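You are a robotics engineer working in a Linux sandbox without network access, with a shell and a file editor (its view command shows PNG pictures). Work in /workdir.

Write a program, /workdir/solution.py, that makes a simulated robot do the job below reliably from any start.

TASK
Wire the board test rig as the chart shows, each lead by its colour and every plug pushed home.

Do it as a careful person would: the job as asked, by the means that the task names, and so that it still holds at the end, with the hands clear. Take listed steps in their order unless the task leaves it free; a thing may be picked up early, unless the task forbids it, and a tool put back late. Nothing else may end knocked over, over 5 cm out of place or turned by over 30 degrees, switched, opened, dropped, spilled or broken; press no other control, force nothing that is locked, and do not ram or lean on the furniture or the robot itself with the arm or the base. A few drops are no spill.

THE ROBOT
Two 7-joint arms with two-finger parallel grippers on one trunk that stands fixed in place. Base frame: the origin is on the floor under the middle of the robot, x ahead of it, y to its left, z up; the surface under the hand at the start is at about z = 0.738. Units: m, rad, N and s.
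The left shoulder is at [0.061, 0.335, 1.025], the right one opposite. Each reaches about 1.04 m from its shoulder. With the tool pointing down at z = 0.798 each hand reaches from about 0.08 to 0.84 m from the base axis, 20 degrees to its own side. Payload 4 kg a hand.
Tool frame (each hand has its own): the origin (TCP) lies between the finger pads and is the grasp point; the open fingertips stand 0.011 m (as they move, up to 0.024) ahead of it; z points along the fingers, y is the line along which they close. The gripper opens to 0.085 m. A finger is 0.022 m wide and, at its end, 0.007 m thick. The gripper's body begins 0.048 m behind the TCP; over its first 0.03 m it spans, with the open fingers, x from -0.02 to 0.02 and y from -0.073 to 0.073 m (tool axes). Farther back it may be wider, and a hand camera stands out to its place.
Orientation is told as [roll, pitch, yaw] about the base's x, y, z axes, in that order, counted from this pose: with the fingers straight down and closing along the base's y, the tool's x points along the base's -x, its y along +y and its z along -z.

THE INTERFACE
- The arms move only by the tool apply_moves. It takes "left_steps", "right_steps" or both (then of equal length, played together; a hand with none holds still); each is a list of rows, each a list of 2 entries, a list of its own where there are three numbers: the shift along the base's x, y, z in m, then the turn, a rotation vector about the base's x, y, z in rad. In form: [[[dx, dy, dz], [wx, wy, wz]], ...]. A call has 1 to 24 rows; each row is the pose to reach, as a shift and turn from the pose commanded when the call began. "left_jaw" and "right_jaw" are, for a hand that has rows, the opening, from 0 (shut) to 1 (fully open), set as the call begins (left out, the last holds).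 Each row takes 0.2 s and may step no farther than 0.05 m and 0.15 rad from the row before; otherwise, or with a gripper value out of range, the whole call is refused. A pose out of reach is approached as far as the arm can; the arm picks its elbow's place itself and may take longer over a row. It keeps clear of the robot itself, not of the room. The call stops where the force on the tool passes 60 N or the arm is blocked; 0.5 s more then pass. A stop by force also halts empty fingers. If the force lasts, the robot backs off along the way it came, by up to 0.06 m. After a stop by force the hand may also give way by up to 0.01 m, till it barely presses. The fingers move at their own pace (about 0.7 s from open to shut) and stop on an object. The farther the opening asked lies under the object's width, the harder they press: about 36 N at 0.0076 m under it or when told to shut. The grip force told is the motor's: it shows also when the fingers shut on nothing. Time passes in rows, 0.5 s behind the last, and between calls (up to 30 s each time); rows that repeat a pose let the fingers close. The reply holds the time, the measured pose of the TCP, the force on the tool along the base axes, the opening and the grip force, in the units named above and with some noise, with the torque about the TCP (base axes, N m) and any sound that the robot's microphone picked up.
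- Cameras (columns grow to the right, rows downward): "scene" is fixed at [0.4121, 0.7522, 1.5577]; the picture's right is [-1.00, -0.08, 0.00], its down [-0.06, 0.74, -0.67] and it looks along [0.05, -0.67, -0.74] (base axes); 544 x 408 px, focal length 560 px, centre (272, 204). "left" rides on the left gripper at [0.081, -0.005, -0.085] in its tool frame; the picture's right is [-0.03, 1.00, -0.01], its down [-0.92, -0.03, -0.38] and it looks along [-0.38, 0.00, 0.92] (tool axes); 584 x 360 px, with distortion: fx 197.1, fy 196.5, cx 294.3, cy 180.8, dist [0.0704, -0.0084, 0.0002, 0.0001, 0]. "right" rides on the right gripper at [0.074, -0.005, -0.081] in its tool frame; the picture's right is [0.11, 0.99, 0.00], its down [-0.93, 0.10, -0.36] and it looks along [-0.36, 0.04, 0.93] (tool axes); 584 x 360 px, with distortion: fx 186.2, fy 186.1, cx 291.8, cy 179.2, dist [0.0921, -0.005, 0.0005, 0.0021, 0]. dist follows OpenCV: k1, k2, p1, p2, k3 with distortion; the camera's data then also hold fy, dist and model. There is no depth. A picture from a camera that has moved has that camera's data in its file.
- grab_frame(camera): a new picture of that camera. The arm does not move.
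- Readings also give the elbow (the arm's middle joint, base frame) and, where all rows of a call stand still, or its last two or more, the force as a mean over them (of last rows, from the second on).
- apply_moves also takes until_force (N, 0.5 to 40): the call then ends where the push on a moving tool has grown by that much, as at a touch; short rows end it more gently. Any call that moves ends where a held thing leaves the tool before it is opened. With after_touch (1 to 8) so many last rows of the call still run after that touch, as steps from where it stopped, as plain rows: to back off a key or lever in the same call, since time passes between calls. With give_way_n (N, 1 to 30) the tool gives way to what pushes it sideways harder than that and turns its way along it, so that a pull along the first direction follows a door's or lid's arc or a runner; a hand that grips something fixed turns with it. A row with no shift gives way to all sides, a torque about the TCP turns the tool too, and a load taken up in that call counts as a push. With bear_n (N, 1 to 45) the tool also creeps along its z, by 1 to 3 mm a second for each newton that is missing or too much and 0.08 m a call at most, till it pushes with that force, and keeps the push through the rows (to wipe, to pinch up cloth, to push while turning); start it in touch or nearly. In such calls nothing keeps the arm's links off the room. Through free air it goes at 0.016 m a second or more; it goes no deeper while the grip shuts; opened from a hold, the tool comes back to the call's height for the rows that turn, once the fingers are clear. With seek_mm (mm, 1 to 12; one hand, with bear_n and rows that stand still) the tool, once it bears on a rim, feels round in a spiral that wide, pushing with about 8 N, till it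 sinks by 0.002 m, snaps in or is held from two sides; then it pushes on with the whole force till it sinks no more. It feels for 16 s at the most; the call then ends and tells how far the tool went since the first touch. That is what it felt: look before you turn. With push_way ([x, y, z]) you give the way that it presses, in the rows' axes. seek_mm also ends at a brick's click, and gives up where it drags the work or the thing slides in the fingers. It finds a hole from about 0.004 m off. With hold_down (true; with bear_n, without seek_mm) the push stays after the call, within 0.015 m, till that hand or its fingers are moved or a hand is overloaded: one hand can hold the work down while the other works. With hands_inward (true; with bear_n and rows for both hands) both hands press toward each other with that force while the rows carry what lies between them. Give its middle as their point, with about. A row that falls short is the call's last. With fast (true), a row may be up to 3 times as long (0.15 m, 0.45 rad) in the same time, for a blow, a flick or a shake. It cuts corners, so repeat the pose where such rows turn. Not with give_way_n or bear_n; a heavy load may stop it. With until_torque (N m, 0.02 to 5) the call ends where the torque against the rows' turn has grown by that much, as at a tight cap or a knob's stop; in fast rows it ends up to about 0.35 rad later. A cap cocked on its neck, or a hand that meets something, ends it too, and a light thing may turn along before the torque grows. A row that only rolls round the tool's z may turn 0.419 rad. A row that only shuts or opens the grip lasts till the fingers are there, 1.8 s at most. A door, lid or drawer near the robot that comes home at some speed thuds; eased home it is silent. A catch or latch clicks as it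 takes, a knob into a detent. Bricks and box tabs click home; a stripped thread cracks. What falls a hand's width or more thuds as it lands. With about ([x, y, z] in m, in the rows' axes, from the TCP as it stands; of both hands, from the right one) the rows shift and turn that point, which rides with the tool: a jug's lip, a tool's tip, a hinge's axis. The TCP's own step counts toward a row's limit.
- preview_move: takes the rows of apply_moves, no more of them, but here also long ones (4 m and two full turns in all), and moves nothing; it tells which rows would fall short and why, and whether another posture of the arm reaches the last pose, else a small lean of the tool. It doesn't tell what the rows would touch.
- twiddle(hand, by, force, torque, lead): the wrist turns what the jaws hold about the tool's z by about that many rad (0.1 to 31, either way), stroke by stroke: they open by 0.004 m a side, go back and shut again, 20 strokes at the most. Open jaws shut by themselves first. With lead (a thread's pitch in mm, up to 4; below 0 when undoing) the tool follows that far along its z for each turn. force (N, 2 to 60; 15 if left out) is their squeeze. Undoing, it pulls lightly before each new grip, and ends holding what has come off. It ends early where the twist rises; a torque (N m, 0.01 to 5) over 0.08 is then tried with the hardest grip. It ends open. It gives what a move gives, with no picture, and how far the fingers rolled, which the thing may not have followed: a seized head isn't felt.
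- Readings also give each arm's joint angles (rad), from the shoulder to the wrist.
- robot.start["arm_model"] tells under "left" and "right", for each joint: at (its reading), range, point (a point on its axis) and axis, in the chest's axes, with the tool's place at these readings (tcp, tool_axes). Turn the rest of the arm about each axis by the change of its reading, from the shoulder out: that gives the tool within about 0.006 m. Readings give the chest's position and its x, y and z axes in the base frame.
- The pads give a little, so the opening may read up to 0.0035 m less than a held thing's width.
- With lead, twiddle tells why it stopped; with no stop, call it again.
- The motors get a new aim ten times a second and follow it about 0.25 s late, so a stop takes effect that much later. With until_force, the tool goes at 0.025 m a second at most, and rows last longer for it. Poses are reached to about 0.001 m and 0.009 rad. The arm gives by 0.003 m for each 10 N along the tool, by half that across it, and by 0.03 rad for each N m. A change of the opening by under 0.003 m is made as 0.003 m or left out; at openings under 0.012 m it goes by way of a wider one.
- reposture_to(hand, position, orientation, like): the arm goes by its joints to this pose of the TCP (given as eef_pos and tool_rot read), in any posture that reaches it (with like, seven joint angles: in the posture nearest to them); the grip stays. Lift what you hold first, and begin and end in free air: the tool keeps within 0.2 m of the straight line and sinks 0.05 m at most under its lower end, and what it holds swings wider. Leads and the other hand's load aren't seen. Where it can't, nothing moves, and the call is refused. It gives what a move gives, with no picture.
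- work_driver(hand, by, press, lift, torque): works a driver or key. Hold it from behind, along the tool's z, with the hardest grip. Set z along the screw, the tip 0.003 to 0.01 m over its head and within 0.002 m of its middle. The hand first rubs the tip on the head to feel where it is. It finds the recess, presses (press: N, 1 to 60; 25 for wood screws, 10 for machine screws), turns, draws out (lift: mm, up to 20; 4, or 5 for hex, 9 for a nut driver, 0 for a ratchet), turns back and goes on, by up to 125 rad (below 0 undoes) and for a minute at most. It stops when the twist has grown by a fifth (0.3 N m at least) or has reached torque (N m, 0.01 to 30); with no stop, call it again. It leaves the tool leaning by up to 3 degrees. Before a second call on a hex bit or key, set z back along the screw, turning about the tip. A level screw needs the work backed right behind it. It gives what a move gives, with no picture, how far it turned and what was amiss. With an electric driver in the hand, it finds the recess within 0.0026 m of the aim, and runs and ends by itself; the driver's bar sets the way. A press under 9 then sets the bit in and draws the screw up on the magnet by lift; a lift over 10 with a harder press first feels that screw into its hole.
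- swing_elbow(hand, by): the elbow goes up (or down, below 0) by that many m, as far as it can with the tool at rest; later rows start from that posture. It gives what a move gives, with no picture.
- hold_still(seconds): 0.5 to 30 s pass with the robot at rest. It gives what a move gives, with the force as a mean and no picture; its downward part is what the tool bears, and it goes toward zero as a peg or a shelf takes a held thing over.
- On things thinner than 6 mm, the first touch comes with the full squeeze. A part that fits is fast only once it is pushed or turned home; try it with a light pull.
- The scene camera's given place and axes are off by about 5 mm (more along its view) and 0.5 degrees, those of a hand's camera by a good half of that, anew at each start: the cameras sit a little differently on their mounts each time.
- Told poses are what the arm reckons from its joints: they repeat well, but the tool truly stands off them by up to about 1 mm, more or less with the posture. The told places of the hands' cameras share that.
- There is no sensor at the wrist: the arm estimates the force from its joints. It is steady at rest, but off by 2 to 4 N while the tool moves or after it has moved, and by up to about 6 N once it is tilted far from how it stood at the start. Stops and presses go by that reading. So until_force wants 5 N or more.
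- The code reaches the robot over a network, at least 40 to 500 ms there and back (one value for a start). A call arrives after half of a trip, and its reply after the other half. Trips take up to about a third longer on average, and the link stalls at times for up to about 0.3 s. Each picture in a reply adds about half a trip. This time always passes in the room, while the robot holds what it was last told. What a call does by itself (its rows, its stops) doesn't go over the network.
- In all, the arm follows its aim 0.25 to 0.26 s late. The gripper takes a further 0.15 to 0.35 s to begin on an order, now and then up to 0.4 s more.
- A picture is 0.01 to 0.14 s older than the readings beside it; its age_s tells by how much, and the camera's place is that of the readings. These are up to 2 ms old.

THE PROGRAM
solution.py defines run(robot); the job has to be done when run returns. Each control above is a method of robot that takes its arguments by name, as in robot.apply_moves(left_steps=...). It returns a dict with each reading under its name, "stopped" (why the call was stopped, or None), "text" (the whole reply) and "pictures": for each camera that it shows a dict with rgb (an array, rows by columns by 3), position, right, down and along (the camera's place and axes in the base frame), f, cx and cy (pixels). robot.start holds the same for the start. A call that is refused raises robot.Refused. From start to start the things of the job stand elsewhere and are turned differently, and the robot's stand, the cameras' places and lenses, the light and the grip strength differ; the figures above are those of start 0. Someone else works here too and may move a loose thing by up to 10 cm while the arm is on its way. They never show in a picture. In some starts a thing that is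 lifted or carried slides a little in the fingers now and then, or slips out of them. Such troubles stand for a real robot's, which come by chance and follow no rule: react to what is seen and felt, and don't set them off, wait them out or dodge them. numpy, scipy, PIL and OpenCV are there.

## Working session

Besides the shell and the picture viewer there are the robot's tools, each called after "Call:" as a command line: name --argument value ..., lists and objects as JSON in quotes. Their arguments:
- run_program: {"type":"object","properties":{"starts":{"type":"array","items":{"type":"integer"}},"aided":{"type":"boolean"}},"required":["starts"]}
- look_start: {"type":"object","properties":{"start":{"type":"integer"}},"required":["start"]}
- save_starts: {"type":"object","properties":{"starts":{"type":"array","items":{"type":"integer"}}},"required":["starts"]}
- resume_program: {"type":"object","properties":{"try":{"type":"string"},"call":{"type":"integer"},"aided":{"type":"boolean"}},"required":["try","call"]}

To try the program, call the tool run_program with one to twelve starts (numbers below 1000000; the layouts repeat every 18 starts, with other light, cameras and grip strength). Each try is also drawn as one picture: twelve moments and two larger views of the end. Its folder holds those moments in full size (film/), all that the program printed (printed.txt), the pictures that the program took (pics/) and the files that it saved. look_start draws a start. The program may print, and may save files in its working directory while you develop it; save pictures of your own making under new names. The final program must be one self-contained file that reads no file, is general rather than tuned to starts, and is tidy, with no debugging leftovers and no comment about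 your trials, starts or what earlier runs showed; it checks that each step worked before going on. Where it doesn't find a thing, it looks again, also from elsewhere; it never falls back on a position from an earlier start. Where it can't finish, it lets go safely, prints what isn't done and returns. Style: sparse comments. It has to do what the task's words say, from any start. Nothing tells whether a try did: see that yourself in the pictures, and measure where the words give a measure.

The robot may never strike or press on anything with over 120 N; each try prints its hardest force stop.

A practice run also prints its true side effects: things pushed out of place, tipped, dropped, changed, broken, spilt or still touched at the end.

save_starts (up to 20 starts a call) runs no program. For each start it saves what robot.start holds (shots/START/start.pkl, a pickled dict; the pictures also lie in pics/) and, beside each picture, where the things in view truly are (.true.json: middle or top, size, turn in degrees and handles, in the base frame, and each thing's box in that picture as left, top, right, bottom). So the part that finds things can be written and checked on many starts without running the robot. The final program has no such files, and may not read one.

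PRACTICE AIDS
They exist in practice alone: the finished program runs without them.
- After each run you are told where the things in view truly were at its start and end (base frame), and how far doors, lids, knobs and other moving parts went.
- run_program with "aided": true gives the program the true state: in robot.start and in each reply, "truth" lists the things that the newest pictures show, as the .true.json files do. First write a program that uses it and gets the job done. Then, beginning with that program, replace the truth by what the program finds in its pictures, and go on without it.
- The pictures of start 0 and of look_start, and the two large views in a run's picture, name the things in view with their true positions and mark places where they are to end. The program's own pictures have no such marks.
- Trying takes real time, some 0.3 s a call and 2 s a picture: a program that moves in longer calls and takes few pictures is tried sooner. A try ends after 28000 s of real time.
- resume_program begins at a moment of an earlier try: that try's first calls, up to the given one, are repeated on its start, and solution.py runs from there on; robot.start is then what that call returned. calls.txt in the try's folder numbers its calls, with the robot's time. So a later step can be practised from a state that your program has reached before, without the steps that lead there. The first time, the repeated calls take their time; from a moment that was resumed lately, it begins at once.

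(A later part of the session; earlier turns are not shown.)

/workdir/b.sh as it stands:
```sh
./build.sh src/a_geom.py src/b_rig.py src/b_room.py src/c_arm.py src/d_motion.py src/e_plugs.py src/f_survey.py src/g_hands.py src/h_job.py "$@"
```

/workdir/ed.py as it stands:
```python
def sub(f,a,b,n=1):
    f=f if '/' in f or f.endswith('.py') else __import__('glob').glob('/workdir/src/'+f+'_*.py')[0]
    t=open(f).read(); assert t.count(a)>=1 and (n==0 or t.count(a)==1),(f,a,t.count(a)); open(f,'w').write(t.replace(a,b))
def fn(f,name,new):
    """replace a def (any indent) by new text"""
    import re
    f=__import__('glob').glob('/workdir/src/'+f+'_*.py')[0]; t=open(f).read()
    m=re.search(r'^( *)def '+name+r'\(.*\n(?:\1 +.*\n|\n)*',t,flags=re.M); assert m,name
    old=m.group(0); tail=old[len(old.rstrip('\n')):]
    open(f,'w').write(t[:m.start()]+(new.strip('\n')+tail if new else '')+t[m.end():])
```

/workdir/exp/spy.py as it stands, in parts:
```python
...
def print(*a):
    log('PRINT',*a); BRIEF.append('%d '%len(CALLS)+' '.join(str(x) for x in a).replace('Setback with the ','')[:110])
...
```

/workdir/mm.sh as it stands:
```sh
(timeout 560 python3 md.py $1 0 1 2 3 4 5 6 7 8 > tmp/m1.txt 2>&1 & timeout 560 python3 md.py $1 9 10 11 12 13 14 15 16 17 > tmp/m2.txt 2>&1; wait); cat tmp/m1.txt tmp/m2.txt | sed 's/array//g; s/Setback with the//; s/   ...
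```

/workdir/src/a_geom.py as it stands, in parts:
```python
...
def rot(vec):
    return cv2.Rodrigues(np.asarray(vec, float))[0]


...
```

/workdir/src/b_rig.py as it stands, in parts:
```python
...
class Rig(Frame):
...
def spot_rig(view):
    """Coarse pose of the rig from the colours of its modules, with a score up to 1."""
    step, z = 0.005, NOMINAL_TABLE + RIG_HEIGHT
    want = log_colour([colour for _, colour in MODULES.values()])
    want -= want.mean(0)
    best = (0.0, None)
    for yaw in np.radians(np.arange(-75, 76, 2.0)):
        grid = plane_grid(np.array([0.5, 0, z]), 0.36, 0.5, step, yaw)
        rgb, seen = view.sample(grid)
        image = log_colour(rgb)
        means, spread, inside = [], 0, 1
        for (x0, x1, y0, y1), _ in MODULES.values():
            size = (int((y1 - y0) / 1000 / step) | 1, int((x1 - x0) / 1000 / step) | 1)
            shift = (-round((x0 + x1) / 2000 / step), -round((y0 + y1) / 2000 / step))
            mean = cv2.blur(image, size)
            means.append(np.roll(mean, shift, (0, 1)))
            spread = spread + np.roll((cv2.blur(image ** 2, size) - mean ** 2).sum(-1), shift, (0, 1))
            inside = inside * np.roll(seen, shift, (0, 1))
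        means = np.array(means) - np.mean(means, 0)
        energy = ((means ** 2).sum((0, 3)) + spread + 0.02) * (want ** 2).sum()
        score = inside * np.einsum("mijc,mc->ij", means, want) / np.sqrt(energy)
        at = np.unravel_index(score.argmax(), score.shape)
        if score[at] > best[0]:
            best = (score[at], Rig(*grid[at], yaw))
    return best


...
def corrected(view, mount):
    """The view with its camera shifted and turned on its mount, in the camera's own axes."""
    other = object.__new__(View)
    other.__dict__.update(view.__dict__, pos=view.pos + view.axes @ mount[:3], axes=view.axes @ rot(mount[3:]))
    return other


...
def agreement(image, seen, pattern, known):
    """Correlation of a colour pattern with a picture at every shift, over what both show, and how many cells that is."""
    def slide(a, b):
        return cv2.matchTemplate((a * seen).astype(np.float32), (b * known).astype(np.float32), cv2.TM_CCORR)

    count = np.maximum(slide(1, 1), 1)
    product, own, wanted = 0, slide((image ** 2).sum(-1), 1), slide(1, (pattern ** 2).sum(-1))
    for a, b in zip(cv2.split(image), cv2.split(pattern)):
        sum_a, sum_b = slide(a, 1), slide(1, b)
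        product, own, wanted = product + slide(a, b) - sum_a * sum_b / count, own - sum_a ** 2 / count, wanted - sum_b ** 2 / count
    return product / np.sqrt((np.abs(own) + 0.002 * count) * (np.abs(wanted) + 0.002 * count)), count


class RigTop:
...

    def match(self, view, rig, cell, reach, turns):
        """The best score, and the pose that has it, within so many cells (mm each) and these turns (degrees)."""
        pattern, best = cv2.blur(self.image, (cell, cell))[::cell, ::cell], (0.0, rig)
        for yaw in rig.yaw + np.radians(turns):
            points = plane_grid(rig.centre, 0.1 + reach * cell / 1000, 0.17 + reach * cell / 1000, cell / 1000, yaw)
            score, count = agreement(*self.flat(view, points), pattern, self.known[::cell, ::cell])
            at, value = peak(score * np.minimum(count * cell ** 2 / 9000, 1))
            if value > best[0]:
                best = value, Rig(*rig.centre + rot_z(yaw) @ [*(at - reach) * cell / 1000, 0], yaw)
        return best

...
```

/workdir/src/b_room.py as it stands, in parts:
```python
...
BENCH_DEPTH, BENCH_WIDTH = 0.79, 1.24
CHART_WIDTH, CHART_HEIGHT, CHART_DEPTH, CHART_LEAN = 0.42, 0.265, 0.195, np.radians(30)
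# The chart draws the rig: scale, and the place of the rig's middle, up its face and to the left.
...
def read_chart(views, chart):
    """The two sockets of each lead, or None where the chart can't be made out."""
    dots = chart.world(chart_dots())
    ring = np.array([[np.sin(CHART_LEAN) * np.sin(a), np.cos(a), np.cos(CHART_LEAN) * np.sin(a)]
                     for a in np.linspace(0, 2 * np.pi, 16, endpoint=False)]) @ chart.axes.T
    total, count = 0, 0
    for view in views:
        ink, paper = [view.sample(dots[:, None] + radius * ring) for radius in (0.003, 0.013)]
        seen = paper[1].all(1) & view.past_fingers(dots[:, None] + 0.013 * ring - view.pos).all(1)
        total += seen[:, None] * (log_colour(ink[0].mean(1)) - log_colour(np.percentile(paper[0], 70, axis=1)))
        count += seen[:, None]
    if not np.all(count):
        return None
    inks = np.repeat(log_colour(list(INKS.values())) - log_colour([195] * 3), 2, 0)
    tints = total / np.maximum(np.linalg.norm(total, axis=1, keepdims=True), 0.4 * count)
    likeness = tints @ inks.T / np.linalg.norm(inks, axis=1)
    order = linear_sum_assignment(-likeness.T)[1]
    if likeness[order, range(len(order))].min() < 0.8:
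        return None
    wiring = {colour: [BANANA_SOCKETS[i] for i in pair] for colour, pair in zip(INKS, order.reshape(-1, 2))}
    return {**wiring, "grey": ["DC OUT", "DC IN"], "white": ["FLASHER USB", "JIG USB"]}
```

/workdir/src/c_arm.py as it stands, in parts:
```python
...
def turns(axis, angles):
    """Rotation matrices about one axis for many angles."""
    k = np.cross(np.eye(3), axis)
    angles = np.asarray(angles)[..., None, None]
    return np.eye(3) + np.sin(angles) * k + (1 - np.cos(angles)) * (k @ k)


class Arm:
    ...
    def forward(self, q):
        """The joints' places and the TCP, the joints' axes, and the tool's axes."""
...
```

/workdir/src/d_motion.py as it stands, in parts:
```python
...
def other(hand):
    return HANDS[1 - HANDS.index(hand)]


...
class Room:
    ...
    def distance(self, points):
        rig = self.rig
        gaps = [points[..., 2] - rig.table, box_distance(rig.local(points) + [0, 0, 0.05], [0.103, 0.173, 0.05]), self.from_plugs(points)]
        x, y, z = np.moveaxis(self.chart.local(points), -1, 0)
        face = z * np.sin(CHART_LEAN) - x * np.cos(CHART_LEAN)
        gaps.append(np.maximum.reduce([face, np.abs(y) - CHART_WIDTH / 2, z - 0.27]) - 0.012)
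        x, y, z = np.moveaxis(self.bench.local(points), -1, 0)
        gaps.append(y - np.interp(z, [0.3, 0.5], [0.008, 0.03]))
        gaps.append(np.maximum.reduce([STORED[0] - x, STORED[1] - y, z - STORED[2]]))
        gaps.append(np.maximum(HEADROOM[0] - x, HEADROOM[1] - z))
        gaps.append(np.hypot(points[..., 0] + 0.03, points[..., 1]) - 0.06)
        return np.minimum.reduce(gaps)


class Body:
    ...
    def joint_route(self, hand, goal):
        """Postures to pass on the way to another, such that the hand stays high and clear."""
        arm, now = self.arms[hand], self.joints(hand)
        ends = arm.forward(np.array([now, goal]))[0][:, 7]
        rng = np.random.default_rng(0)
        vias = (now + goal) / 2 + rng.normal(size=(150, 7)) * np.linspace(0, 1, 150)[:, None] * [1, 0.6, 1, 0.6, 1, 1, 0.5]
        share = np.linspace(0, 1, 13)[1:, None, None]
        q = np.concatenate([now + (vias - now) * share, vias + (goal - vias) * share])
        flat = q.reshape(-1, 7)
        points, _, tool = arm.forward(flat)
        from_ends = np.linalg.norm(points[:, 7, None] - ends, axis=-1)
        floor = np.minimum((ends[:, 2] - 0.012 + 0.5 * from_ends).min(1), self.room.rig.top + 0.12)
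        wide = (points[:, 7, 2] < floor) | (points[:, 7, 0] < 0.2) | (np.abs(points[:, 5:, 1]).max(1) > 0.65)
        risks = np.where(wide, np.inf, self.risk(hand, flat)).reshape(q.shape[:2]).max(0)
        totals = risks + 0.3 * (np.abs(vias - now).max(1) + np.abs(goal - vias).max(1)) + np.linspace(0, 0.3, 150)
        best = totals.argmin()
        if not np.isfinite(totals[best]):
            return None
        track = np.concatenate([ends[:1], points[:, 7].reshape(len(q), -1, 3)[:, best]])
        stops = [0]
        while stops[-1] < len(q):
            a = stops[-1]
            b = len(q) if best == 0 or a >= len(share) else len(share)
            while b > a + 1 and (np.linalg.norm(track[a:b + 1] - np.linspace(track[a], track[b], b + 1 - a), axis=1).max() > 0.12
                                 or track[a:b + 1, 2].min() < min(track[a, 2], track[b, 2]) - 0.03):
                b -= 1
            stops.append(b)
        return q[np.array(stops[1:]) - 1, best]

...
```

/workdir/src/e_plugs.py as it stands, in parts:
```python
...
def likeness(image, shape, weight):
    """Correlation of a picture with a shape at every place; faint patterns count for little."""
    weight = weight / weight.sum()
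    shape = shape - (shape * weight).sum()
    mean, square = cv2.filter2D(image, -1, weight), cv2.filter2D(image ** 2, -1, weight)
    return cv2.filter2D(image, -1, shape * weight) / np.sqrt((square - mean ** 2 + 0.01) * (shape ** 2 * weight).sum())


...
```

```bash
cd /workdir && bash b.sh && python3 - <<'EOF'
import ast,re,collections
s=open('solution.py').read(); t=ast.parse(s)
names=[n.name for n in ast.walk(t) if isinstance(n,(ast.FunctionDef,ast.ClassDef))]
for n in t.body:
    if isinstance(n,ast.Assign): names+=[x.id for tg in n.targets for x in ast.walk(tg) if isinstance(x,ast.Name)]
    if isinstance(n,(ast.Import,ast.ImportFrom)): names+=[a.asname or a.name for a in n.names]
print('unused',[n for n in names if len(re.findall(r'\b'+n+r'\b',s))<2])
for f in ast.walk(t):
    if isinstance(f,ast.FunctionDef):
        st={x.id for x in ast.walk(f) if isinstance(x,ast.Name) and isinstance(x.ctx,ast.Store)}|{a.arg for a in f.args.args}
        ld={x.id for x in ast.walk(f) if isinstance(x,ast.Name) and isinstance(x.ctx,ast.Load)}
        if st-ld-{'_','self'}: print(f.name,st-ld-{'_','self'})
print(len(s.split('\n')),max(map(len,s.split('\n'))),sum(len(l)>120 for l in s.split('\n')))
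EOF
head -30 solution.py; bash mm.sh 1
```

```text
unused ['ndimage', 'CHART_HEIGHT']
joint_route {'tool'}
ways_aside {'cord', 'hold'}
ways_off {'hold', 'piece'}
2035 143 69
from collections import defaultdict, namedtuple
from contextlib import contextmanager
from functools import partial
from itertools import product

import cv2
import numpy as np
from scipy import ndimage
from scipy.optimize import least_squares, linear_sum_assignment, minimize
from scipy.spatial import cKDTree
from scipy.spatial.transform import Rotation

DOWN = np.diag([-1.0, 1.0, -1.0])
UP = np.array([0.0, 0.0, 1.0])
HANDS = ("left", "right")


class Trouble(Exception):
    """A step did not work."""


def unit(v):
    v = np.asarray(v, float)
    return v / max(np.linalg.norm(v), 1e-12)


def rot(vec):
    return cv2.Rodrigues(np.asarray(vec, float))[0]


Traceback (most recent call last):
 File "/workdir/md.py", line 38, in <module>
 for k in sys.argv[2:]: trial(int(k),int(sys.argv[1]))
 ~~~~~^^^^^^^^^^^^^^^^^^^^^^^^^
 File "/workdir/mock.py", line 75, in trial
 w=f_survey.survey(body); ts=m.t; J.append(Job(body,w)); J[0].work(); [J[0].look_around(i) for i in range(4)]
 ~~~~~~~~~^^
 File "/workdir/src/h_job.py", line 305, in work
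 if not self.attempt(self.finish_lead if self.anchor(self.colour) else self.begin_lead):
 ~~~~~~~~~~~~^^^^^^^^^^^^^^^^^^^^^^^^^^^^^^^^^^^^^^^^^^^^^^^^^^^^^^^^^^^^^^^^^^^
 File "/workdir/mock.py", line 65, in att
 try: step()
 ~~~~^^
 File "/workdir/src/h_job.py", line 200, in begin_lead
 if not self.fetch(self.open_leads()):
 ~~~~~~~~~~^^^^^^^^^^^^^^^^^^^
 File "/workdir/src/h_job.py", line 174, in fetch
 if self.take_plug(grounds, costs):
 ~~~~~~~~~~~~~~^^^^^^^^^^^^^^^^
 File "/workdir/src/h_job.py", line 138, in take_plug
 return any(self.try_plug(plug) for _, plug in sorted(options, key=lambda option: option[0])[:6])
 File "/workdir/src/h_job.py", line 138, in <genexpr>
 File "/workdir/src/h_job.py", line 148, in try_plug
```

```bash
cd /workdir && sed -n 1,90p mock.py | cut -c1-220
```

```text
import os; os.environ['OMP_NUM_THREADS']=os.environ['OPENBLAS_NUM_THREADS']='1'
from dev import *
import f_survey,g_hands,h_job,traceback
VERB=0
ROOMS=pickle.load(open('rooms.pkl','rb'))
WIRING={'grey':['DC OUT','DC IN'],'red':['REGULATOR +','AMMETER IN'],'black':['REGULATOR -','BAT -'],'yellow':['AMMETER OUT','BAT +'],'green':['TEST -','VOLTMETER -'],'blue':['TEST +','VOLTMETER +'],'white':['FLASHER USB
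def things(s):
    T=[]
    for k in (s%18,s%18+18):
        for f in glob.glob(f'/workdir/shots/{k}/pics/*.true.json'):
            d=json.load(open(f)); T+=d['things'] if isinstance(d,dict) else d
    return T
class Mock:
    class Refused(Exception): pass
    def __init__(s,k):
        s.start=start(k)[0]; s.b=Body(None,s.start); s.q={h:s.b.joints(h) for h in HANDS}; s.told=dict(s.b.told); s.w={h:0.085 for h in HANDS}; s.t=0; s.rep=0; s.gw=0.0096; s.n=0; s.where=[]
    def reply(s,text=''):
        r={'stopped':None,'text':text,'clock':s.t}; s.n+=1
        for h in HANDS:
            P,_,R=s.b.arms[h].forward(s.q[h][None]); r[h+'_eef_pos']=P[0,7]; r[h+'_elbow']=P[0,3]; r[h+'_tool_rot']=Rotation.from_matrix(R[0]@DOWN).as_euler('xyz'); r[h+'_joint angles']=s.q[h]; r[h+'_width']=s.w[h]; r[h+
        return r
    def apply_moves(s,**k):
        text=''
        for h in HANDS:
            if h+'_jaw' in k: s.w[h]=k[h+'_jaw']*0.085 or (s.gw2 if s.w[other(h)]==s.gw else s.gw); s.t+=0.5
            p0,R0=s.told[h]; last=np.zeros(3),np.eye(3)
            for d,w in k.get(h+'_steps',[]):
                assert np.linalg.norm(d-last[0])<0.05 and np.linalg.norm(rotvec(rot(w)@last[1].T))<0.15; last=np.array(d),rot(w)
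                s.told[h]=p0+d,rot(w)@R0; q,ok=s.b.arms[h].settle(s.q[h][None],*s.told[h],6); s.t+=0.2
                if not ok[0] or s.b.arms[h].slack(q)[0]<-0.01: text='out of reach'; s.told[h]=[x[0] for x in s.b.arms[h].forward(s.q[h][None])[::2]]; s.told[h][0]=s.told[h][0][7]; break
                s.q[h]=q[0]
        s.t+=0.8; r=s.reply(text)
        if k.get('bear_n',0)>20: r['heard']='snap'; s.t+=5
        return r
    def reposture_to(s,hand,position,like,orientation):
        s.told[hand]=np.array(position),Rotation.from_euler('xyz',orientation).as_matrix()@DOWN
        s.where.append((s.n,[f.name for f in traceback.extract_stack() if f.name not in ('go','start_best','take_up','reposture_to','look_at','look_down')][-1],hand[0]))
        s.t+=np.abs(s.q[hand]-like).max()/0.33+1; s.rep+=1; s.q[hand]=s.b.arms[hand].settle(np.array([like]),*s.told[hand])[0][0]; return s.reply()
    def grab_frame(s,camera): s.t+=0.5; return s.start
def trial(k,seed=0):
    rng=np.random.default_rng(k+100*seed); m=Mock(k); rig,bench=ROOMS[k]; T=things(k)
    ch=[t for t in T if 'chart' in t['name']]
    chart=Frame(*bench.world([0.41,bench.local(rig.centre)[1],0])[:2],rig.table,bench.yaw+rng.uniform(-.2,.2))
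    f_survey.spot_rig=lambda v:(1,rig); f_survey.settle_rig=lambda r,v:(rig,{h:np.zeros(6) for h in HANDS},[]); f_survey.RigTop=lambda *a:type('T',(),{'bareness':lambda *a:0})(); Room.follow_rig=lambda s,v,*a:s.rig; f_su
    room=Room(rig,bench,chart); P={}
    for c in ORDER:
        L=[t for t in T if t['name'].startswith(c) and 'lead' in t['name']]; P[c]=[]
        for t in truth(k):
            if t['name'].startswith(c) and L: P[c].append(Plug(c,kinds_of(c)[:2][-1],at_height(t['centre'],rig.table+0.005),unit(at_height(np.subtract(t['centre'],L[0]['centre']),0)),0.9))
        while not P[c]:
            p=rig.world([rng.uniform(-.15,.2),rng.uniform(.25,.48)*(1 if c in('grey','red','yellow') else -1),-0.045])
            if room.on_bench(p)>0.12 and room.distance(p+0.1*UP)>0.09 and p[0]<0.72: P[c].append(Plug(c,kinds_of(c)[rng.integers(len(kinds_of(c)[:2]))],p,rot_z(rng.uniform(0,6.3))[:,0],0.9))
    body=Body(m,m.start); J=[]
    def fp(g,colours):
        j=J[0]
        if j.colour and len(j.free_sockets(j.colour))==1:
            kd=[x for x in kinds_of(j.colour) if x.name!={'FLASHER USB':'slim','JIG USB':'wide'}.get(j.free_sockets(j.colour)[0])]
            return [Plug(j.colour,kd[rng.integers(len(kd))],at_height(j.loose_ends[j.colour],rig.table+0.005),rot_z(rng.normal()*0.7)@unit(at_height(j.loose_ends[j.colour]-rig.centre,0)),0.9)]
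        return [p for c in colours for p in P[c]]
    def rf(g,p,*a): m.gw=p.kind.width; m.gw2=p.kind.height; return p
    g_hands.Ground=h_job.Ground=lambda *a:type('G',(),dict(bulky=0,view=type('V',(),dict(sample=lambda s,g,i:(np.zeros(g.shape[:2]),1)))())); h_job.find_plugs=fp; h_job.refit=rf; h_job.finger_room=lambda g,p,d:(float(roo
    t0=time.time()
    h_job.find_cords=lambda *a:[]
    def att(self,step):
        try: step()
        except Trouble as e:
            tb=traceback.extract_tb(sys.exc_info()[2]); print('\n  ',k,self.colour,e,[f'{f.name}' for f in tb[1:]],np.round(list(body.aims.values()),2).tolist() if VERB else '')
            if step.__name__ in('begin_lead','finish_lead') and 'forced' not in str(e):
                self.hands.hold=None; body.heard+='snapsnap'; self.room.filled[self.free_sockets(self.colour)[0]]=self.colour
                if self.free_sockets(self.colour): self.room.filled[self.free_sockets(self.colour)[0]]=self.colour
            return False
        return True
    Job.attempt=att; Job.check_rig=Job.clear_rig=lambda s:None
    try:
        w=f_survey.survey(body); ts=m.t; J.append(Job(body,w)); J[0].work(); [J[0].look_around(i) for i in range(4)]
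        print(k,'%.0fs r%d;'%(m.t,m.rep),flush=True,end=' ')
    except Trouble as e:
        tb=traceback.extract_tb(sys.exc_info()[2]); print(k,'FAIL',e,[f'{f.name}:{f.lineno}' for f in tb[1:]],np.round(list(body.aims.values()),2).tolist(),flush=True)
if __name__=='__main__':
    for k in sys.argv[2:]: trial(int(k),int(sys.argv[1]))
def why(b,hand,q,rival=None):
    arm=b.arms[hand]; P,_,R=arm.forward(q[None]); C=spheres(P,R)[0]; g=b.room.distance(C)-ARM_RADII
    O=spheres(*b.arms[other(hand)].forward(b.joints(other(hand))[None])[::2])[0]; ap=np.linalg.norm(C[:,None]-O,axis=-1)-ARM_RADII-ARM_RADII[:,None]
    sl=np.minimum(q-arm.limits[:,0],arm.limits[:,1]-q)
    return 'room%d'%g.argmin() if g.min()<0 else 'j%d'%sl.argmin() if sl.min()<0 else 'other%d-%d'%np.unravel_index(ap.argmin(),ap.shape) if ap.min()<0.015 and rival is not False else None
```

```bash
cd /workdir && cat > tmp/e.py <<'EOF'
from ed import *
sub('mock.py','h_job.refit=rf;','h_job.plug_near=rf;')
sub('a','from scipy import ndimage\n','')
sub('a','from collections import defaultdict, namedtuple\n','''"""Wires the board test rig as its chart shows.

One hand picks a plug off the bench and passes it to the other, which takes it from behind, lays out
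the lead's loose end and pushes the plug home till it snaps. The lead's second plug follows likewise.
"""
from collections import defaultdict, namedtuple
''')
sub('src/b_room.py','CHART_WIDTH, CHART_HEIGHT, CHART_DEPTH, CHART_LEAN = 0.42, 0.265, 0.195,','CHART_WIDTH, CHART_DEPTH, CHART_TOP, CHART_LEAN = 0.42, 0.195, 0.27,')
sub('d','z - 0.27]','z - CHART_TOP]')
sub('d','''        points, _, tool = arm.forward(flat)
''','''        points = arm.forward(flat)[0]
''')
R='src/b_rig.py'
sub(R,'means, spread, inside = [], 0, 1','means, variance, inside = [], 0, 1')
sub(R,'spread = spread + np.roll','variance = variance + np.roll')
sub(R,'+ spread + 0.02','+ variance + 0.02')
sub(R,'''    other = object.__new__(View)
    other.__dict__.update(view.__dict__, pos=view.pos + view.axes @ mount[:3], axes=view.axes @ rot(mount[3:]))
    return other
''','''    view = copy(view)
    view.pos, view.axes = view.pos + view.axes @ mount[:3], view.axes @ rot(mount[3:])
    return view
''')
sub('a','from functools import partial','from copy import copy\nfrom functools import partial')
sub(R,'''    product, own, wanted = 0, slide''','''    shared, own, wanted = 0, slide''')
sub(R,'''        product, own, wanted = product + slide(a, b) - sum_a * sum_b / count, own - sum_a ** 2 / count, wanted - sum_b ** 2 / count
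    return product / np.sqrt''','''        shared += slide(a, b) - sum_a * sum_b / count
        own -= sum_a ** 2 / count
        wanted -= sum_b ** 2 / count
    return shared / np.sqrt''')
sub(R,'cell, reach, turns):','cell, reach, degrees):')
sub(R,'and these turns (degrees).','and these turns.')
sub(R,'np.radians(turns)','np.radians(degrees)')
M='src/b_room.py'
sub(M,'''    likeness = tints @ inks.T / np.linalg.norm(inks, axis=1)
    order = linear_sum_assignment(-likeness.T)[1]
    if likeness[order, range(len(order))].min() < 0.8:''','''    matches = tints @ inks.T / np.linalg.norm(inks, axis=1)
    order = linear_sum_assignment(-matches.T)[1]
    if matches[order, range(len(order))].min() < 0.8:''')
sub(M,'''    return {**wiring, "grey"''','''    # Barrel and USB plugs fit only one pair of sockets each.
    return {**wiring, "grey"''')
EOF
PYTHONPATH=$PYTHONPATH:.:src python3 tmp/e.py && grep -l "ndimage\|CHART_HEIGHT" *.py exp/*.py; bash mm.sh 1
```

```text
solution.py
0 961s r8; 1 1022s r22; 2 976s r8; 3 981s r13; 4 984s r12; 5 1002s r19; nopick red [0.3 0.35 0.74] 139 {None: 55} [((0, 'j3'), 80), ((1, 'j3'), 72)] [ 0.51 -0.24 0.97 1.61 0.09 0. ]
6 1006s r16; 7 1035s r25; nopick black [ 0.61 -0.34 0.74] 10 {'room19': 16, None: 39} [((1, 'room5'), 104)] [0.67 0.15 0.97 4.52 0.09 0. ]
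8 986s r13; 9 993s r18; nopick black [ 0.57 -0.13 0.74] 16 {'room19': 18, None: 35} [((1, 'room5'), 96)] [0.51 0.36 0.97 4.83 0.09 0. ]
10 978s r6; 11 1008s r15; 12 998s r12; 13 986s r10; 14 993s r14; 15 959s r6; 16 978s r16; 17 1015s r19; 
```

```bash
cd /workdir && bash b.sh exp/spy.py && rm -rf old/src_w12 && cp -r src old/src_w12 && df -h /workdir | tail -1
```

```text
/dev/vda        252G  7.9G   74G  10% /
```

Call:
run_program --starts '[117,124,120,122,134,119,133,125,118,121,131,132]'

```text
start 117: the program ran to its end; ended at 2613 s after 898 calls; force stops 0; side effects: test rig was pushed out of place; picture: runs/047_start117/film.png
truly, at the start (base frame, m): grey test lead middle [0.679, 0.065, 0.738]; grey barrel plug middle [0.632, 0.163, 0.74], turned 28.0 degrees; grey barrel plug middle [0.695, 0.17, 0.74], turned 177.0 degrees; red test lead middle [0.449, 0.2, 0.738]; red banana plug middle [0.48, 0.273, 0.74], turned 157.0 degrees; red banana plug middle [0.444, 0.312, 0.74], turned -31.0 degrees; yellow test lead middle [0.531, 0.217, 0.738]; yellow banana plug middle [0.552, 0.336, 0.74], turned -40.0 degrees; yellow banana plug middle [0.595, 0.288, 0.74], turned -45.0 degrees; black test lead middle [0.381, -0.313, 0.739]; black banana plug middle [0.49, -0.32, 0.74], turned -103.0 degrees; black banana plug middle [0.481, -0.359, 0.74], turned 114.0 degrees; blue test lead middle [0.283, -0.336, 0.739]; blue banana plug middle [0.384, -0.367, 0.74], turned 110.0 degrees; blue banana plug middle [0.334, -0.453, 0.74], turned 40.0 degrees; green test lead middle [0.376, -0.362, 0.739]
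truly, at the end (base frame, m): red test lead middle [0.535, 0.04, 0.803]; red banana plug middle [0.504, 0.088, 0.79], turned -88.0 degrees; red banana plug middle [0.602, 0.064, 0.791], turned 27.0 degrees; yellow test lead middle [0.531, 0.127, 0.795]; yellow banana plug middle [0.578, 0.152, 0.79], turned 174.0 degrees; yellow banana plug middle [0.463, 0.099, 0.79], turned 102.0 degrees; black test lead middle [0.619, 0.123, 0.856]; black banana plug middle [0.559, 0.075, 0.791], turned -9.0 degrees; black banana plug middle [0.621, 0.142, 0.792], turned 168.0 degrees; blue test lead middle [0.545, 0.171, 0.833]; blue banana plug middle [0.493, 0.217, 0.791], turned -63.0 degrees; blue banana plug middle [0.589, 0.193, 0.79], turned -62.0 degrees; green test lead middle [0.62, 0.152, 0.852]; green banana plug middle [0.534, 0.207, 0.79], turned -160.0 degrees; green banana plug middle [0.632, 0.182, 0.792], turned -48.0 degrees; white test lead middle [0.731, 0.127, 0.816]
898 Not done: the grey lead isn't in DC OUT and DC IN. 
13 setbacks, 2613 s sim, 4169 s real

start 124: the program ran to its end; ended at 2167 s after 786 calls; force stops 0; side effects: none; picture: runs/047_start124/film.png
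truly, at the start (base frame, m): grey test lead middle [0.62, 0.265, 0.749]; grey barrel plug middle [0.596, 0.37, 0.751], turned 5.0 degrees; grey barrel plug middle [0.635, 0.37, 0.751], turned -178.0 degrees; red test lead middle [0.374, 0.283, 0.749]; red banana plug middle [0.337, 0.386, 0.751], turned 11.0 degrees; red banana plug middle [0.377, 0.394, 0.751], turned -169.0 degrees; yellow test lead middle [0.461, 0.17, 0.748]; yellow banana plug middle [0.393, 0.257, 0.751], turned 25.0 degrees; yellow banana plug middle [0.429, 0.276, 0.751], turned -147.0 degrees; black test lead middle [0.548, -0.229, 0.749]; black banana plug middle [0.645, -0.177, 0.751], turned -76.0 degrees; black banana plug middle [0.654, -0.216, 0.751], turned 105.0 degrees; blue test lead middle [0.673, -0.344, 0.75]; blue banana plug middle [0.77, -0.285, 0.751], turned 140.0 degrees; blue banana plug middle [0.74, -0.281, 0.751], turned 133.0 degrees; green test lead middle [0.495, -0.375, 0.749]
truly, at the end (base frame, m): grey test lead middle [0.563, 0.206, 0.834]; grey barrel plug middle [0.593, 0.145, 0.805], turned -108.0 degrees; grey barrel plug middle [0.566, 0.225, 0.805], turned -66.0 degrees; red test lead middle [0.611, 0.05, 0.829]; red banana plug middle [0.648, 0.011, 0.801], turned -36.0 degrees; red banana plug middle [0.61, 0.104, 0.801], turned -4.0 degrees; yellow test lead middle [0.454, 0.262, 0.764]; yellow banana plug middle [0.389, 0.185, 0.751], turned 113.0 degrees; yellow banana plug middle [0.361, 0.292, 0.752], turned 92.0 degrees; black test lead middle [0.559, 0.038, 0.824]; black banana plug middle [0.536, 0.074, 0.801], turned 21.0 degrees; black banana plug middle [0.626, 0.063, 0.801], turned 72.0 degrees; blue test lead middle [0.516, -0.042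, 0.819]; blue banana plug middle [0.552, -0.075, 0.801], turned 123.0 degrees; blue banana plug middle [0.514, 0.017, 0.801], turned -53.0 degrees; green test lead middle [0.534, 0.008, 0.813]
786 Not done: the yellow lead isn't in BAT + and AMMETER OUT. 
13 setbacks, 2167 s sim, 4853 s real

start 120: the program ran to its end; ended at 1208 s after 512 calls; force stops 0; side effects: none; picture: runs/047_start120/film.png
truly, at the start (base frame, m): grey test lead middle [0.578, 0.288, 0.744]; grey barrel plug middle [0.556, 0.357, 0.744], turned 18.0 degrees; grey barrel plug middle [0.504, 0.382, 0.744], turned 41.0 degrees; red test lead middle [0.324, 0.252, 0.742]; red banana plug middle [0.353, 0.371, 0.744], turned -11.0 degrees; red banana plug middle [0.366, 0.332, 0.744], turned 165.0 degrees; yellow test lead middle [0.438, 0.325, 0.742]; yellow banana plug middle [0.416, 0.449, 0.744], turned 27.0 degrees; yellow banana plug middle [0.445, 0.4, 0.744], turned -158.0 degrees; black test lead middle [0.365, -0.26, 0.742]; black banana plug middle [0.476, -0.276, 0.744], turned -102.0 degrees; black banana plug middle [0.459, -0.298, 0.744], turned 82.0 degrees; blue test lead middle [0.244, -0.374, 0.744]; blue banana plug middle [0.363, -0.367, 0.744], turned 116.0 degrees; blue banana plug middle [0.308, -0.373, 0.744], turned 139.0 degrees; green test lead middle [0.366, -0.494, 0.742]
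truly, at the end (base frame, m): grey test lead middle [0.509, 0.085, 0.813]; grey barrel plug middle [0.524, 0.03, 0.798], turned 145.0 degrees; grey barrel plug middle [0.555, 0.108, 0.798], turned -116.0 degrees; red test lead middle [0.524, -0.093, 0.807]; red banana plug middle [0.48, -0.108, 0.794], turned -43.0 degrees; red banana plug middle [0.51, -0.012, 0.794], turned 123.0 degrees; yellow test lead middle [0.425, -0.068, 0.8]; yellow banana plug middle [0.467, -0.148, 0.794], turned 112.0 degrees; yellow banana plug middle [0.421, -0.03, 0.794], turned 108.0 degrees; black test lead middle [0.417, -0.044, 0.821]; black banana plug middle [0.497, -0.054, 0.794], turned 148.0 degrees; black banana plug middle [0.434, 0.012, 0.794], turned -164.0 degrees; blue test lead middle [0.392, -0.071, 0.814]; blue banana plug middle [0.351, -0.111, 0.794], turned 102.0 degrees; blue banana plug middle [0.381, -0.017, 0.794], turned 3.0 degrees; green test lead middle [0.388, -0.059, 0.83]
386 white lead: the right hand doesn't hold it as it should. 
1 setbacks, 1208 s sim, 2544 s real

start 122: the program ran to its end; ended at 1358 s after 485 calls; force stops 0; side effects: none; picture: runs/047_start122/film.png
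truly, at the start (base frame, m): grey test lead middle [0.591, 0.411, 0.738]; grey barrel plug middle [0.532, 0.512, 0.74], turned 27.0 degrees; grey barrel plug middle [0.59, 0.505, 0.74], turned -156.0 degrees; red test lead middle [0.384, 0.337, 0.738]; red banana plug middle [0.388, 0.451, 0.74], turned -3.0 degrees; red banana plug middle [0.404, 0.431, 0.74], turned -171.0 degrees; yellow test lead middle [0.389, 0.304, 0.739]; yellow banana plug middle [0.482, 0.402, 0.74], turned 129.0 degrees; yellow banana plug middle [0.456, 0.331, 0.74], turned 147.0 degrees; black test lead middle [0.535, -0.183, 0.737]; black banana plug middle [0.632, -0.153, 0.74], turned 115.0 degrees; black banana plug middle [0.644, -0.168, 0.74], turned 99.0 degrees; blue test lead middle [0.521, -0.141, 0.739]; blue banana plug middle [0.59, -0.235, 0.74], turned 55.0 degrees; blue banana plug middle [0.561, -0.23, 0.74], turned -148.0 degrees; green test lead middle [0.481, -0.334, 0.738]
truly, at the end (base frame, m): grey test lead middle [0.628, 0.15, 0.802]; grey barrel plug middle [0.665, 0.227, 0.793], turned -59.0 degrees; grey barrel plug middle [0.648, 0.145, 0.793], turned -53.0 degrees; red test lead middle [0.585, 0.058, 0.828]; red banana plug middle [0.642, 0.101, 0.79], turned -53.0 degrees; red banana plug middle [0.629, 0.001, 0.79], turned -119.0 degrees; yellow test lead middle [0.619, 0.018, 0.809]; yellow banana plug middle [0.623, -0.04, 0.79], turned -34.0 degrees; yellow banana plug middle [0.557, 0.069, 0.79], turned 79.0 degrees; black test lead middle [0.585, 0.067, 0.84]; black banana plug middle [0.563, 0.112, 0.79], turned 44.0 degrees; black banana plug middle [0.636, 0.058, 0.79], turned 166.0 degrees; blue test lead middle [0.513, 0.044, 0.807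]; blue banana plug middle [0.502, -0.024, 0.79], turned 171.0 degrees; blue banana plug middle [0.515, 0.074, 0.79], turned -2.0 degrees; green test lead middle [0.538, 0.037, 0.809]
 
0 setbacks, 1358 s sim, 2890 s real

start 134: the program ran to its end; ended at 1281 s after 530 calls; force stops 0; side effects: none; picture: runs/047_start134/film.png
truly, at the start (base frame, m): grey test lead middle [0.662, 0.046, 0.735]; grey barrel plug middle [0.627, 0.138, 0.737], turned -69.0 degrees; grey barrel plug middle [0.655, 0.138, 0.736], turned -131.0 degrees; red test lead middle [0.546, 0.182, 0.735]; red banana plug middle [0.499, 0.255, 0.736], turned 4.0 degrees; red banana plug middle [0.504, 0.295, 0.736], turned -163.0 degrees; yellow test lead middle [0.601, 0.245, 0.734]; yellow banana plug middle [0.55, 0.357, 0.736], turned 5.0 degrees; yellow banana plug middle [0.655, 0.347, 0.736], turned -175.0 degrees; black test lead middle [0.511, -0.357, 0.735]; black banana plug middle [0.608, -0.34, 0.736], turned 148.0 degrees; black banana plug middle [0.59, -0.388, 0.736], turned -156.0 degrees; blue test lead middle [0.455, -0.385, 0.736]; blue banana plug middle [0.521, -0.393, 0.737], turned 52.0 degrees; blue banana plug middle [0.572, -0.416, 0.737], turned 154.0 degrees; green test lead middle [0.48, -0.508, 0.734]
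truly, at the end (base frame, m): grey test lead middle [0.634, -0.05, 0.818]; grey barrel plug middle [0.649, -0.005, 0.79], turned -134.0 degrees; grey barrel plug middle [0.631, -0.087, 0.79], turned -154.0 degrees; red test lead middle [0.642, -0.198, 0.817]; red banana plug middle [0.624, -0.131, 0.786], turned 153.0 degrees; red banana plug middle [0.61, -0.231, 0.786], turned -7.0 degrees; yellow test lead middle [0.55, -0.202, 0.799]; yellow banana plug middle [0.604, -0.272, 0.786], turned -9.0 degrees; yellow banana plug middle [0.539, -0.163, 0.786], turned -10.0 degrees; black test lead middle [0.542, -0.152, 0.804]; black banana plug middle [0.545, -0.119, 0.786], turned -19.0 degrees; black banana plug middle [0.618, -0.174, 0.786], turned 65.0 degrees; blue test lead middle [0.495, -0.225, 0.801]; blue banana plug middle [0.497, -0.157, 0.786], turned -95.0 degrees; blue banana plug middle [0.483, -0.255, 0.786], turned 62.0 degrees; green test lead middle [0.503, -0.184, 0.809]
229 black lead: the left hand doesn't hold it as it should. 
3 setbacks, 1280 s sim, 2613 s real

start 119: the program ran to its end; ended at 1354 s after 484 calls; force stops 0; side effects: none; picture: runs/047_start119/film.png
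truly, at the start (base frame, m): grey test lead middle [0.508, 0.271, 0.735]; grey barrel plug middle [0.532, 0.367, 0.737], turned -11.0 degrees; grey barrel plug middle [0.544, 0.372, 0.737], turned 169.0 degrees; red test lead middle [0.367, 0.253, 0.735]; red banana plug middle [0.361, 0.347, 0.737], turned -154.0 degrees; red banana plug middle [0.402, 0.339, 0.737], turned -69.0 degrees; yellow test lead middle [0.463, 0.286, 0.735]; yellow banana plug middle [0.434, 0.393, 0.737], turned 5.0 degrees; yellow banana plug middle [0.474, 0.396, 0.737], turned -176.0 degrees; black test lead middle [0.369, -0.231, 0.735]; black banana plug middle [0.482, -0.246, 0.737], turned -114.0 degrees; black banana plug middle [0.454, -0.288, 0.737], turned 83.0 degrees; blue test lead middle [0.329, -0.322, 0.734]; blue banana plug middle [0.427, -0.313, 0.737], turned -97.0 degrees; blue banana plug middle [0.445, -0.354, 0.737], turned 79.0 degrees; green test lead middle [0.347, -0.33, 0.738]
truly, at the end (base frame, m): grey test lead middle [0.484, 0.125, 0.812]; grey barrel plug middle [0.503, 0.076, 0.79], turned -40.0 degrees; grey barrel plug middle [0.536, 0.153, 0.79], turned -57.0 degrees; red test lead middle [0.512, -0.036, 0.804]; red banana plug middle [0.455, -0.061, 0.787], turned -38.0 degrees; red banana plug middle [0.489, 0.034, 0.787], turned 69.0 degrees; yellow test lead middle [0.454, -0.049, 0.81]; yellow banana plug middle [0.442, -0.101, 0.786], turned -35.0 degrees; yellow banana plug middle [0.399, 0.019, 0.787], turned 119.0 degrees; black test lead middle [0.428, 0.034, 0.814]; black banana plug middle [0.413, 0.06, 0.787], turned -112.0 degrees; black banana plug middle [0.474, -0.008, 0.787], turned 134.0 degrees; blue test lead middle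 [0.351, -0.024, 0.799]; blue banana plug middle [0.359, 0.033, 0.787], turned -80.0 degrees; blue banana plug middle [0.326, -0.061, 0.787], turned 128.0 degrees; green test lead middle [0.378, 0.006, 0.816]
 
0 setbacks, 1354 s sim, 2821 s real

start 133: the program ran to its end; ended at 1437 s after 541 calls; force stops 0; side effects: none; picture: runs/047_start133/film.png
truly, at the start (base frame, m): grey test lead middle [0.55, 0.32, 0.752]; grey barrel plug middle [0.548, 0.427, 0.755], turned -11.0 degrees; grey barrel plug middle [0.588, 0.42, 0.755], turned 172.0 degrees; red test lead middle [0.334, 0.319, 0.754]; red banana plug middle [0.283, 0.408, 0.755], turned 28.0 degrees; red banana plug middle [0.301, 0.413, 0.755], turned -52.0 degrees; yellow test lead middle [0.366, 0.359, 0.753]; yellow banana plug middle [0.344, 0.467, 0.755], turned 3.0 degrees; yellow banana plug middle [0.384, 0.468, 0.755], turned -178.0 degrees; black test lead middle [0.414, -0.172, 0.753]; black banana plug middle [0.517, -0.153, 0.755], turned -87.0 degrees; black banana plug middle [0.521, -0.193, 0.755], turned 96.0 degrees; blue test lead middle [0.306, -0.274, 0.751]; blue banana plug middle [0.406, -0.166, 0.755], turned 143.0 degrees; blue banana plug middle [0.393, -0.317, 0.755], turned 105.0 degrees; green test lead middle [0.459, -0.255, 0.753]
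truly, at the end (base frame, m): grey test lead middle [0.518, 0.261, 0.85]; grey barrel plug middle [0.531, 0.258, 0.808], turned 55.0 degrees; grey barrel plug middle [0.505, 0.178, 0.808], turned -146.0 degrees; red test lead middle [0.481, 0.117, 0.825]; red banana plug middle [0.494, 0.135, 0.805], turned 105.0 degrees; red banana plug middle [0.469, 0.037, 0.805], turned -8.0 degrees; yellow test lead middle [0.431, 0.042, 0.825]; yellow banana plug middle [0.405, 0.112, 0.805], turned -54.0 degrees; yellow banana plug middle [0.458, -0.004, 0.805], turned 10.0 degrees; black test lead middle [0.472, 0.148, 0.819]; black banana plug middle [0.483, 0.092, 0.805], turned -155.0 degrees; black banana plug middle [0.416, 0.155, 0.805], turned 29.0 degrees; blue test lead middle [0.375, 0.045, 0.821]; blue banana plug middle [0.34, 0.027, 0.805], turned 158.0 degrees; blue banana plug middle [0.365, 0.122, 0.805], turned 78.0 degrees; green test lead middle [0.383, 0.101, 0.822]
398 grey lead: DC IN doesn't show. 
1 setbacks, 1437 s sim, 3111 s real

start 125: the program ran to its end; ended at 1421 s after 502 calls; force stops 0; side effects: none; picture: runs/047_start125/film.png
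truly, at the start (base frame, m): grey test lead middle [0.475, 0.371, 0.736]; grey barrel plug middle [0.487, 0.434, 0.737], turned 135.0 degrees; grey barrel plug middle [0.48, 0.49, 0.737], turned -28.0 degrees; red test lead middle [0.29, 0.317, 0.735]; red banana plug middle [0.304, 0.402, 0.737], turned -4.0 degrees; red banana plug middle [0.287, 0.439, 0.737], turned -9.0 degrees; yellow test lead middle [0.442, 0.25, 0.734]; yellow banana plug middle [0.404, 0.354, 0.737], turned 2.0 degrees; yellow banana plug middle [0.443, 0.361, 0.737], turned -81.0 degrees; black test lead middle [0.361, -0.193, 0.735]; black banana plug middle [0.448, -0.201, 0.737], turned -114.0 degrees; black banana plug middle [0.478, -0.231, 0.737], turned 72.0 degrees; blue test lead middle [0.38, -0.285, 0.735]; blue banana plug middle [0.486, -0.265, 0.737], turned -86.0 degrees; blue banana plug middle [0.489, -0.305, 0.737], turned 95.0 degrees; green test lead middle [0.259, -0.366, 0.735]
truly, at the end (base frame, m): grey test lead middle [0.446, 0.198, 0.807]; grey barrel plug middle [0.484, 0.153, 0.79], turned 12.0 degrees; grey barrel plug middle [0.49, 0.237, 0.79], turned -81.0 degrees; red test lead middle [0.53, 0.066, 0.814]; red banana plug middle [0.485, 0.008, 0.786], turned -58.0 degrees; red banana plug middle [0.484, 0.109, 0.786], turned 102.0 degrees; yellow test lead middle [0.475, 0.029, 0.84]; yellow banana plug middle [0.485, -0.034, 0.786], turned -37.0 degrees; yellow banana plug middle [0.404, 0.065, 0.786], turned 115.0 degrees; black test lead middle [0.453, 0.099, 0.812]; black banana plug middle [0.404, 0.109, 0.786], turned 103.0 degrees; black banana plug middle [0.484, 0.065, 0.786], turned 161.0 degrees; blue test lead middle [0.341, 0.03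, 0.789]; blue banana plug middle [0.362, 0.064, 0.786], turned 143.0 degrees; blue banana plug middle [0.363, -0.035, 0.786], turned -82.0 degrees; green test lead middle [0.366, 0.017, 0.809]
247 yellow lead: its cord is caught under the rig. 
1 setbacks, 1420 s sim, 2924 s real

start 118: the program ran to its end; ended at 1626 s after 660 calls; force stops 0; side effects: none; picture: runs/047_start118/film.png
truly, at the start (base frame, m): grey test lead middle [0.568, 0.454, 0.736]; grey barrel plug middle [0.51, 0.489, 0.738], turned 29.0 degrees; grey barrel plug middle [0.479, 0.546, 0.738], turned -124.0 degrees; red test lead middle [0.379, 0.335, 0.736]; red banana plug middle [0.31, 0.422, 0.738], turned 38.0 degrees; red banana plug middle [0.346, 0.44, 0.738], turned -157.0 degrees; yellow test lead middle [0.409, 0.352, 0.737]; yellow banana plug middle [0.421, 0.422, 0.738], turned -46.0 degrees; yellow banana plug middle [0.465, 0.472, 0.738], turned -24.0 degrees; black test lead middle [0.463, -0.162, 0.736]; black banana plug middle [0.567, -0.133, 0.738], turned -83.0 degrees; black banana plug middle [0.572, -0.173, 0.738], turned 98.0 degrees; blue test lead middle [0.458, -0.252, 0.736]; blue banana plug middle [0.561, -0.213, 0.738], turned 118.0 degrees; blue banana plug middle [0.562, -0.282, 0.738], turned -111.0 degrees; green test lead middle [0.443, -0.433, 0.736]
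truly, at the end (base frame, m): grey test lead middle [0.588, 0.138, 0.828]; grey barrel plug middle [0.551, 0.21, 0.792], turned -85.0 degrees; grey barrel plug middle [0.546, 0.126, 0.792], turned -155.0 degrees; red test lead middle [0.522, 0.037, 0.805]; red banana plug middle [0.546, 0.082, 0.788], turned 47.0 degrees; red banana plug middle [0.548, -0.019, 0.788], turned -18.0 degrees; yellow test lead middle [0.54, 0.021, 0.828]; yellow banana plug middle [0.467, 0.037, 0.788], turned 27.0 degrees; yellow banana plug middle [0.548, -0.061, 0.788], turned -157.0 degrees; black test lead middle [0.502, 0.102, 0.809]; black banana plug middle [0.466, 0.081, 0.788], turned -72.0 degrees; black banana plug middle [0.547, 0.038, 0.788], turned 34.0 degrees; blue test lead middle [0.407, 0.019, 0.791]; blue banana plug middle [0.425, 0.037, 0.788], turned -159.0 degrees; blue banana plug middle [0.426, -0.062, 0.788], turned -68.0 degrees; green test lead middle [0.439, 0.013, 0.812]
463 yellow lead: the left hand doesn't hold it as it should. 
5 setbacks, 1626 s sim, 3366 s real

start 121: the program ran to its end; ended at 1359 s after 528 calls; force stops 0; side effects: none; picture: runs/047_start121/film.png
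truly, at the start (base frame, m): grey test lead middle [0.502, 0.438, 0.748]; grey barrel plug middle [0.524, 0.529, 0.75], turned -59.0 degrees; grey barrel plug middle [0.605, 0.504, 0.75], turned 129.0 degrees; red test lead middle [0.344, 0.365, 0.748]; red banana plug middle [0.348, 0.484, 0.75], turned -1.0 degrees; red banana plug middle [0.401, 0.452, 0.75], turned 154.0 degrees; yellow test lead middle [0.485, 0.302, 0.748]; yellow banana plug middle [0.401, 0.369, 0.75], turned -123.0 degrees; yellow banana plug middle [0.428, 0.389, 0.75], turned 34.0 degrees; black test lead middle [0.431, -0.129, 0.748]; black banana plug middle [0.54, -0.15, 0.75], turned -118.0 degrees; black banana plug middle [0.519, -0.177, 0.75], turned 86.0 degrees; blue test lead middle [0.411, -0.24, 0.748]; blue banana plug middle [0.476, -0.217, 0.75], turned -96.0 degrees; blue banana plug middle [0.539, -0.229, 0.75], turned 78.0 degrees; green test lead middle [0.436, -0.348, 0.748]
truly, at the end (base frame, m): grey test lead middle [0.57, 0.14, 0.823]; grey barrel plug middle [0.559, 0.233, 0.804], turned -53.0 degrees; grey barrel plug middle [0.559, 0.149, 0.804], turned 155.0 degrees; red test lead middle [0.583, 0.074, 0.826]; red banana plug middle [0.561, 0.105, 0.8], turned 170.0 degrees; red banana plug middle [0.568, 0.004, 0.8], turned -23.0 degrees; yellow test lead middle [0.534, 0.009, 0.832]; yellow banana plug middle [0.485, 0.056, 0.8], turned -154.0 degrees; yellow banana plug middle [0.571, -0.038, 0.8], turned -27.0 degrees; black test lead middle [0.54, 0.056, 0.835]; black banana plug middle [0.482, 0.1, 0.8], turned 165.0 degrees; black banana plug middle [0.564, 0.061, 0.8], turned 163.0 degrees; blue test lead middle [0.445, 0.0, 0.853]; blue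 banana plug middle [0.443, 0.053, 0.8], turned 112.0 degrees; blue banana plug middle [0.449, -0.046, 0.8], turned 124.0 degrees; green test lead middle [0.463, 0.073, 0.818]
228 red lead: the plug didn't go into REGULATOR +. 
1 setbacks, 1359 s sim, 3090 s real

start 131: the program ran to its end; ended at 1316 s after 509 calls; force stops 0; side effects: none; picture: runs/047_start131/film.png
truly, at the start (base frame, m): grey test lead middle [0.432, 0.35, 0.742]; grey barrel plug middle [0.413, 0.421, 0.743], turned -153.0 degrees; grey barrel plug middle [0.536, 0.435, 0.743], turned 128.0 degrees; red test lead middle [0.353, 0.286, 0.741]; red banana plug middle [0.312, 0.385, 0.743], turned 3.0 degrees; red banana plug middle [0.335, 0.39, 0.743], turned -163.0 degrees; yellow test lead middle [0.434, 0.246, 0.741]; yellow banana plug middle [0.376, 0.339, 0.747], turned -173.0 degrees; yellow banana plug middle [0.41, 0.354, 0.744], turned -96.0 degrees; black test lead middle [0.451, -0.221, 0.741]; black banana plug middle [0.554, -0.181, 0.743], turned -97.0 degrees; black banana plug middle [0.558, -0.221, 0.743], turned 97.0 degrees; blue test lead middle [0.512, -0.213, 0.741]; blue banana plug middle [0.619, -0.237, 0.743], turned -114.0 degrees; blue banana plug middle [0.602, -0.274, 0.743], turned 67.0 degrees; green test lead middle [0.383, -0.365, 0.741]
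truly, at the end (base frame, m): grey test lead middle [0.552, 0.175, 0.816]; grey barrel plug middle [0.55, 0.115, 0.796], turned 80.0 degrees; grey barrel plug middle [0.544, 0.199, 0.796], turned -98.0 degrees; red test lead middle [0.591, 0.05, 0.81]; red banana plug middle [0.569, -0.029, 0.793], turned -101.0 degrees; red banana plug middle [0.556, 0.071, 0.792], turned -25.0 degrees; yellow test lead middle [0.548, -0.002, 0.834]; yellow banana plug middle [0.482, 0.017, 0.793], turned -65.0 degrees; yellow banana plug middle [0.575, -0.071, 0.793], turned -28.0 degrees; black test lead middle [0.498, 0.001, 0.815]; black banana plug middle [0.476, 0.06, 0.793], turned 151.0 degrees; black banana plug middle [0.562, 0.027, 0.793], turned 162.0 degrees; blue test lead middle [0.437, -0.057, 0.831]; blue banana plug middle [0.441, 0.011, 0.793], turned -145.0 degrees; blue banana plug middle [0.454, -0.087, 0.793], turned 32.0 degrees; green test lead middle [0.425, 0.008, 0.8]
419 yellow lead: its cord is caught under the rig. 
1 setbacks, 1316 s sim, 2853 s real

start 132: the program ran to its end; ended at 1297 s after 516 calls; force stops 0; side effects: none; picture: runs/047_start132/film.png
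truly, at the start (base frame, m): grey test lead middle [0.497, 0.336, 0.733]; grey barrel plug middle [0.44, 0.437, 0.735], turned 15.0 degrees; grey barrel plug middle [0.459, 0.407, 0.735], turned -136.0 degrees; red test lead middle [0.371, 0.288, 0.733]; red banana plug middle [0.296, 0.354, 0.735], turned 34.0 degrees; red banana plug middle [0.337, 0.398, 0.735], turned -163.0 degrees; yellow test lead middle [0.461, 0.174, 0.732]; yellow banana plug middle [0.451, 0.284, 0.735], turned -84.0 degrees; yellow banana plug middle [0.492, 0.28, 0.736], turned 165.0 degrees; black test lead middle [0.403, -0.244, 0.733]; black banana plug middle [0.507, -0.209, 0.735], turned -84.0 degrees; black banana plug middle [0.51, -0.249, 0.735], turned -90.0 degrees; blue test lead middle [0.497, -0.261, 0.733]; blue banana plug middle [0.582, -0.192, 0.735], turned -65.0 degrees; blue banana plug middle [0.599, -0.228, 0.735], turned 115.0 degrees; green test lead middle [0.39, -0.363, 0.733]
truly, at the end (base frame, m): grey test lead middle [0.562, 0.131, 0.81]; grey barrel plug middle [0.552, 0.152, 0.789], turned -93.0 degrees; grey barrel plug middle [0.527, 0.071, 0.789], turned -123.0 degrees; red test lead middle [0.548, -0.043, 0.794]; red banana plug middle [0.495, -0.07, 0.785], turned 18.0 degrees; red banana plug middle [0.517, 0.029, 0.785], turned 179.0 degrees; yellow test lead middle [0.497, -0.045, 0.822]; yellow banana plug middle [0.485, -0.111, 0.785], turned -67.0 degrees; yellow banana plug middle [0.43, 0.004, 0.785], turned -125.0 degrees; black test lead middle [0.452, -0.006, 0.848]; black banana plug middle [0.44, 0.047, 0.785], turned 140.0 degrees; black banana plug middle [0.507, -0.014, 0.785], turned 158.0 degrees; blue test lead middle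 [0.356, -0.036, 0.814]; blue banana plug middle [0.389, 0.013, 0.785], turned 118.0 degrees; blue banana plug middle [0.366, -0.083, 0.785], turned 122.0 degrees; green test lead middle [0.401, -0.01, 0.806]
188 yellow lead: the right hand doesn't hold it as it should. 
1 setbacks, 1297 s sim, 2560 s real
```

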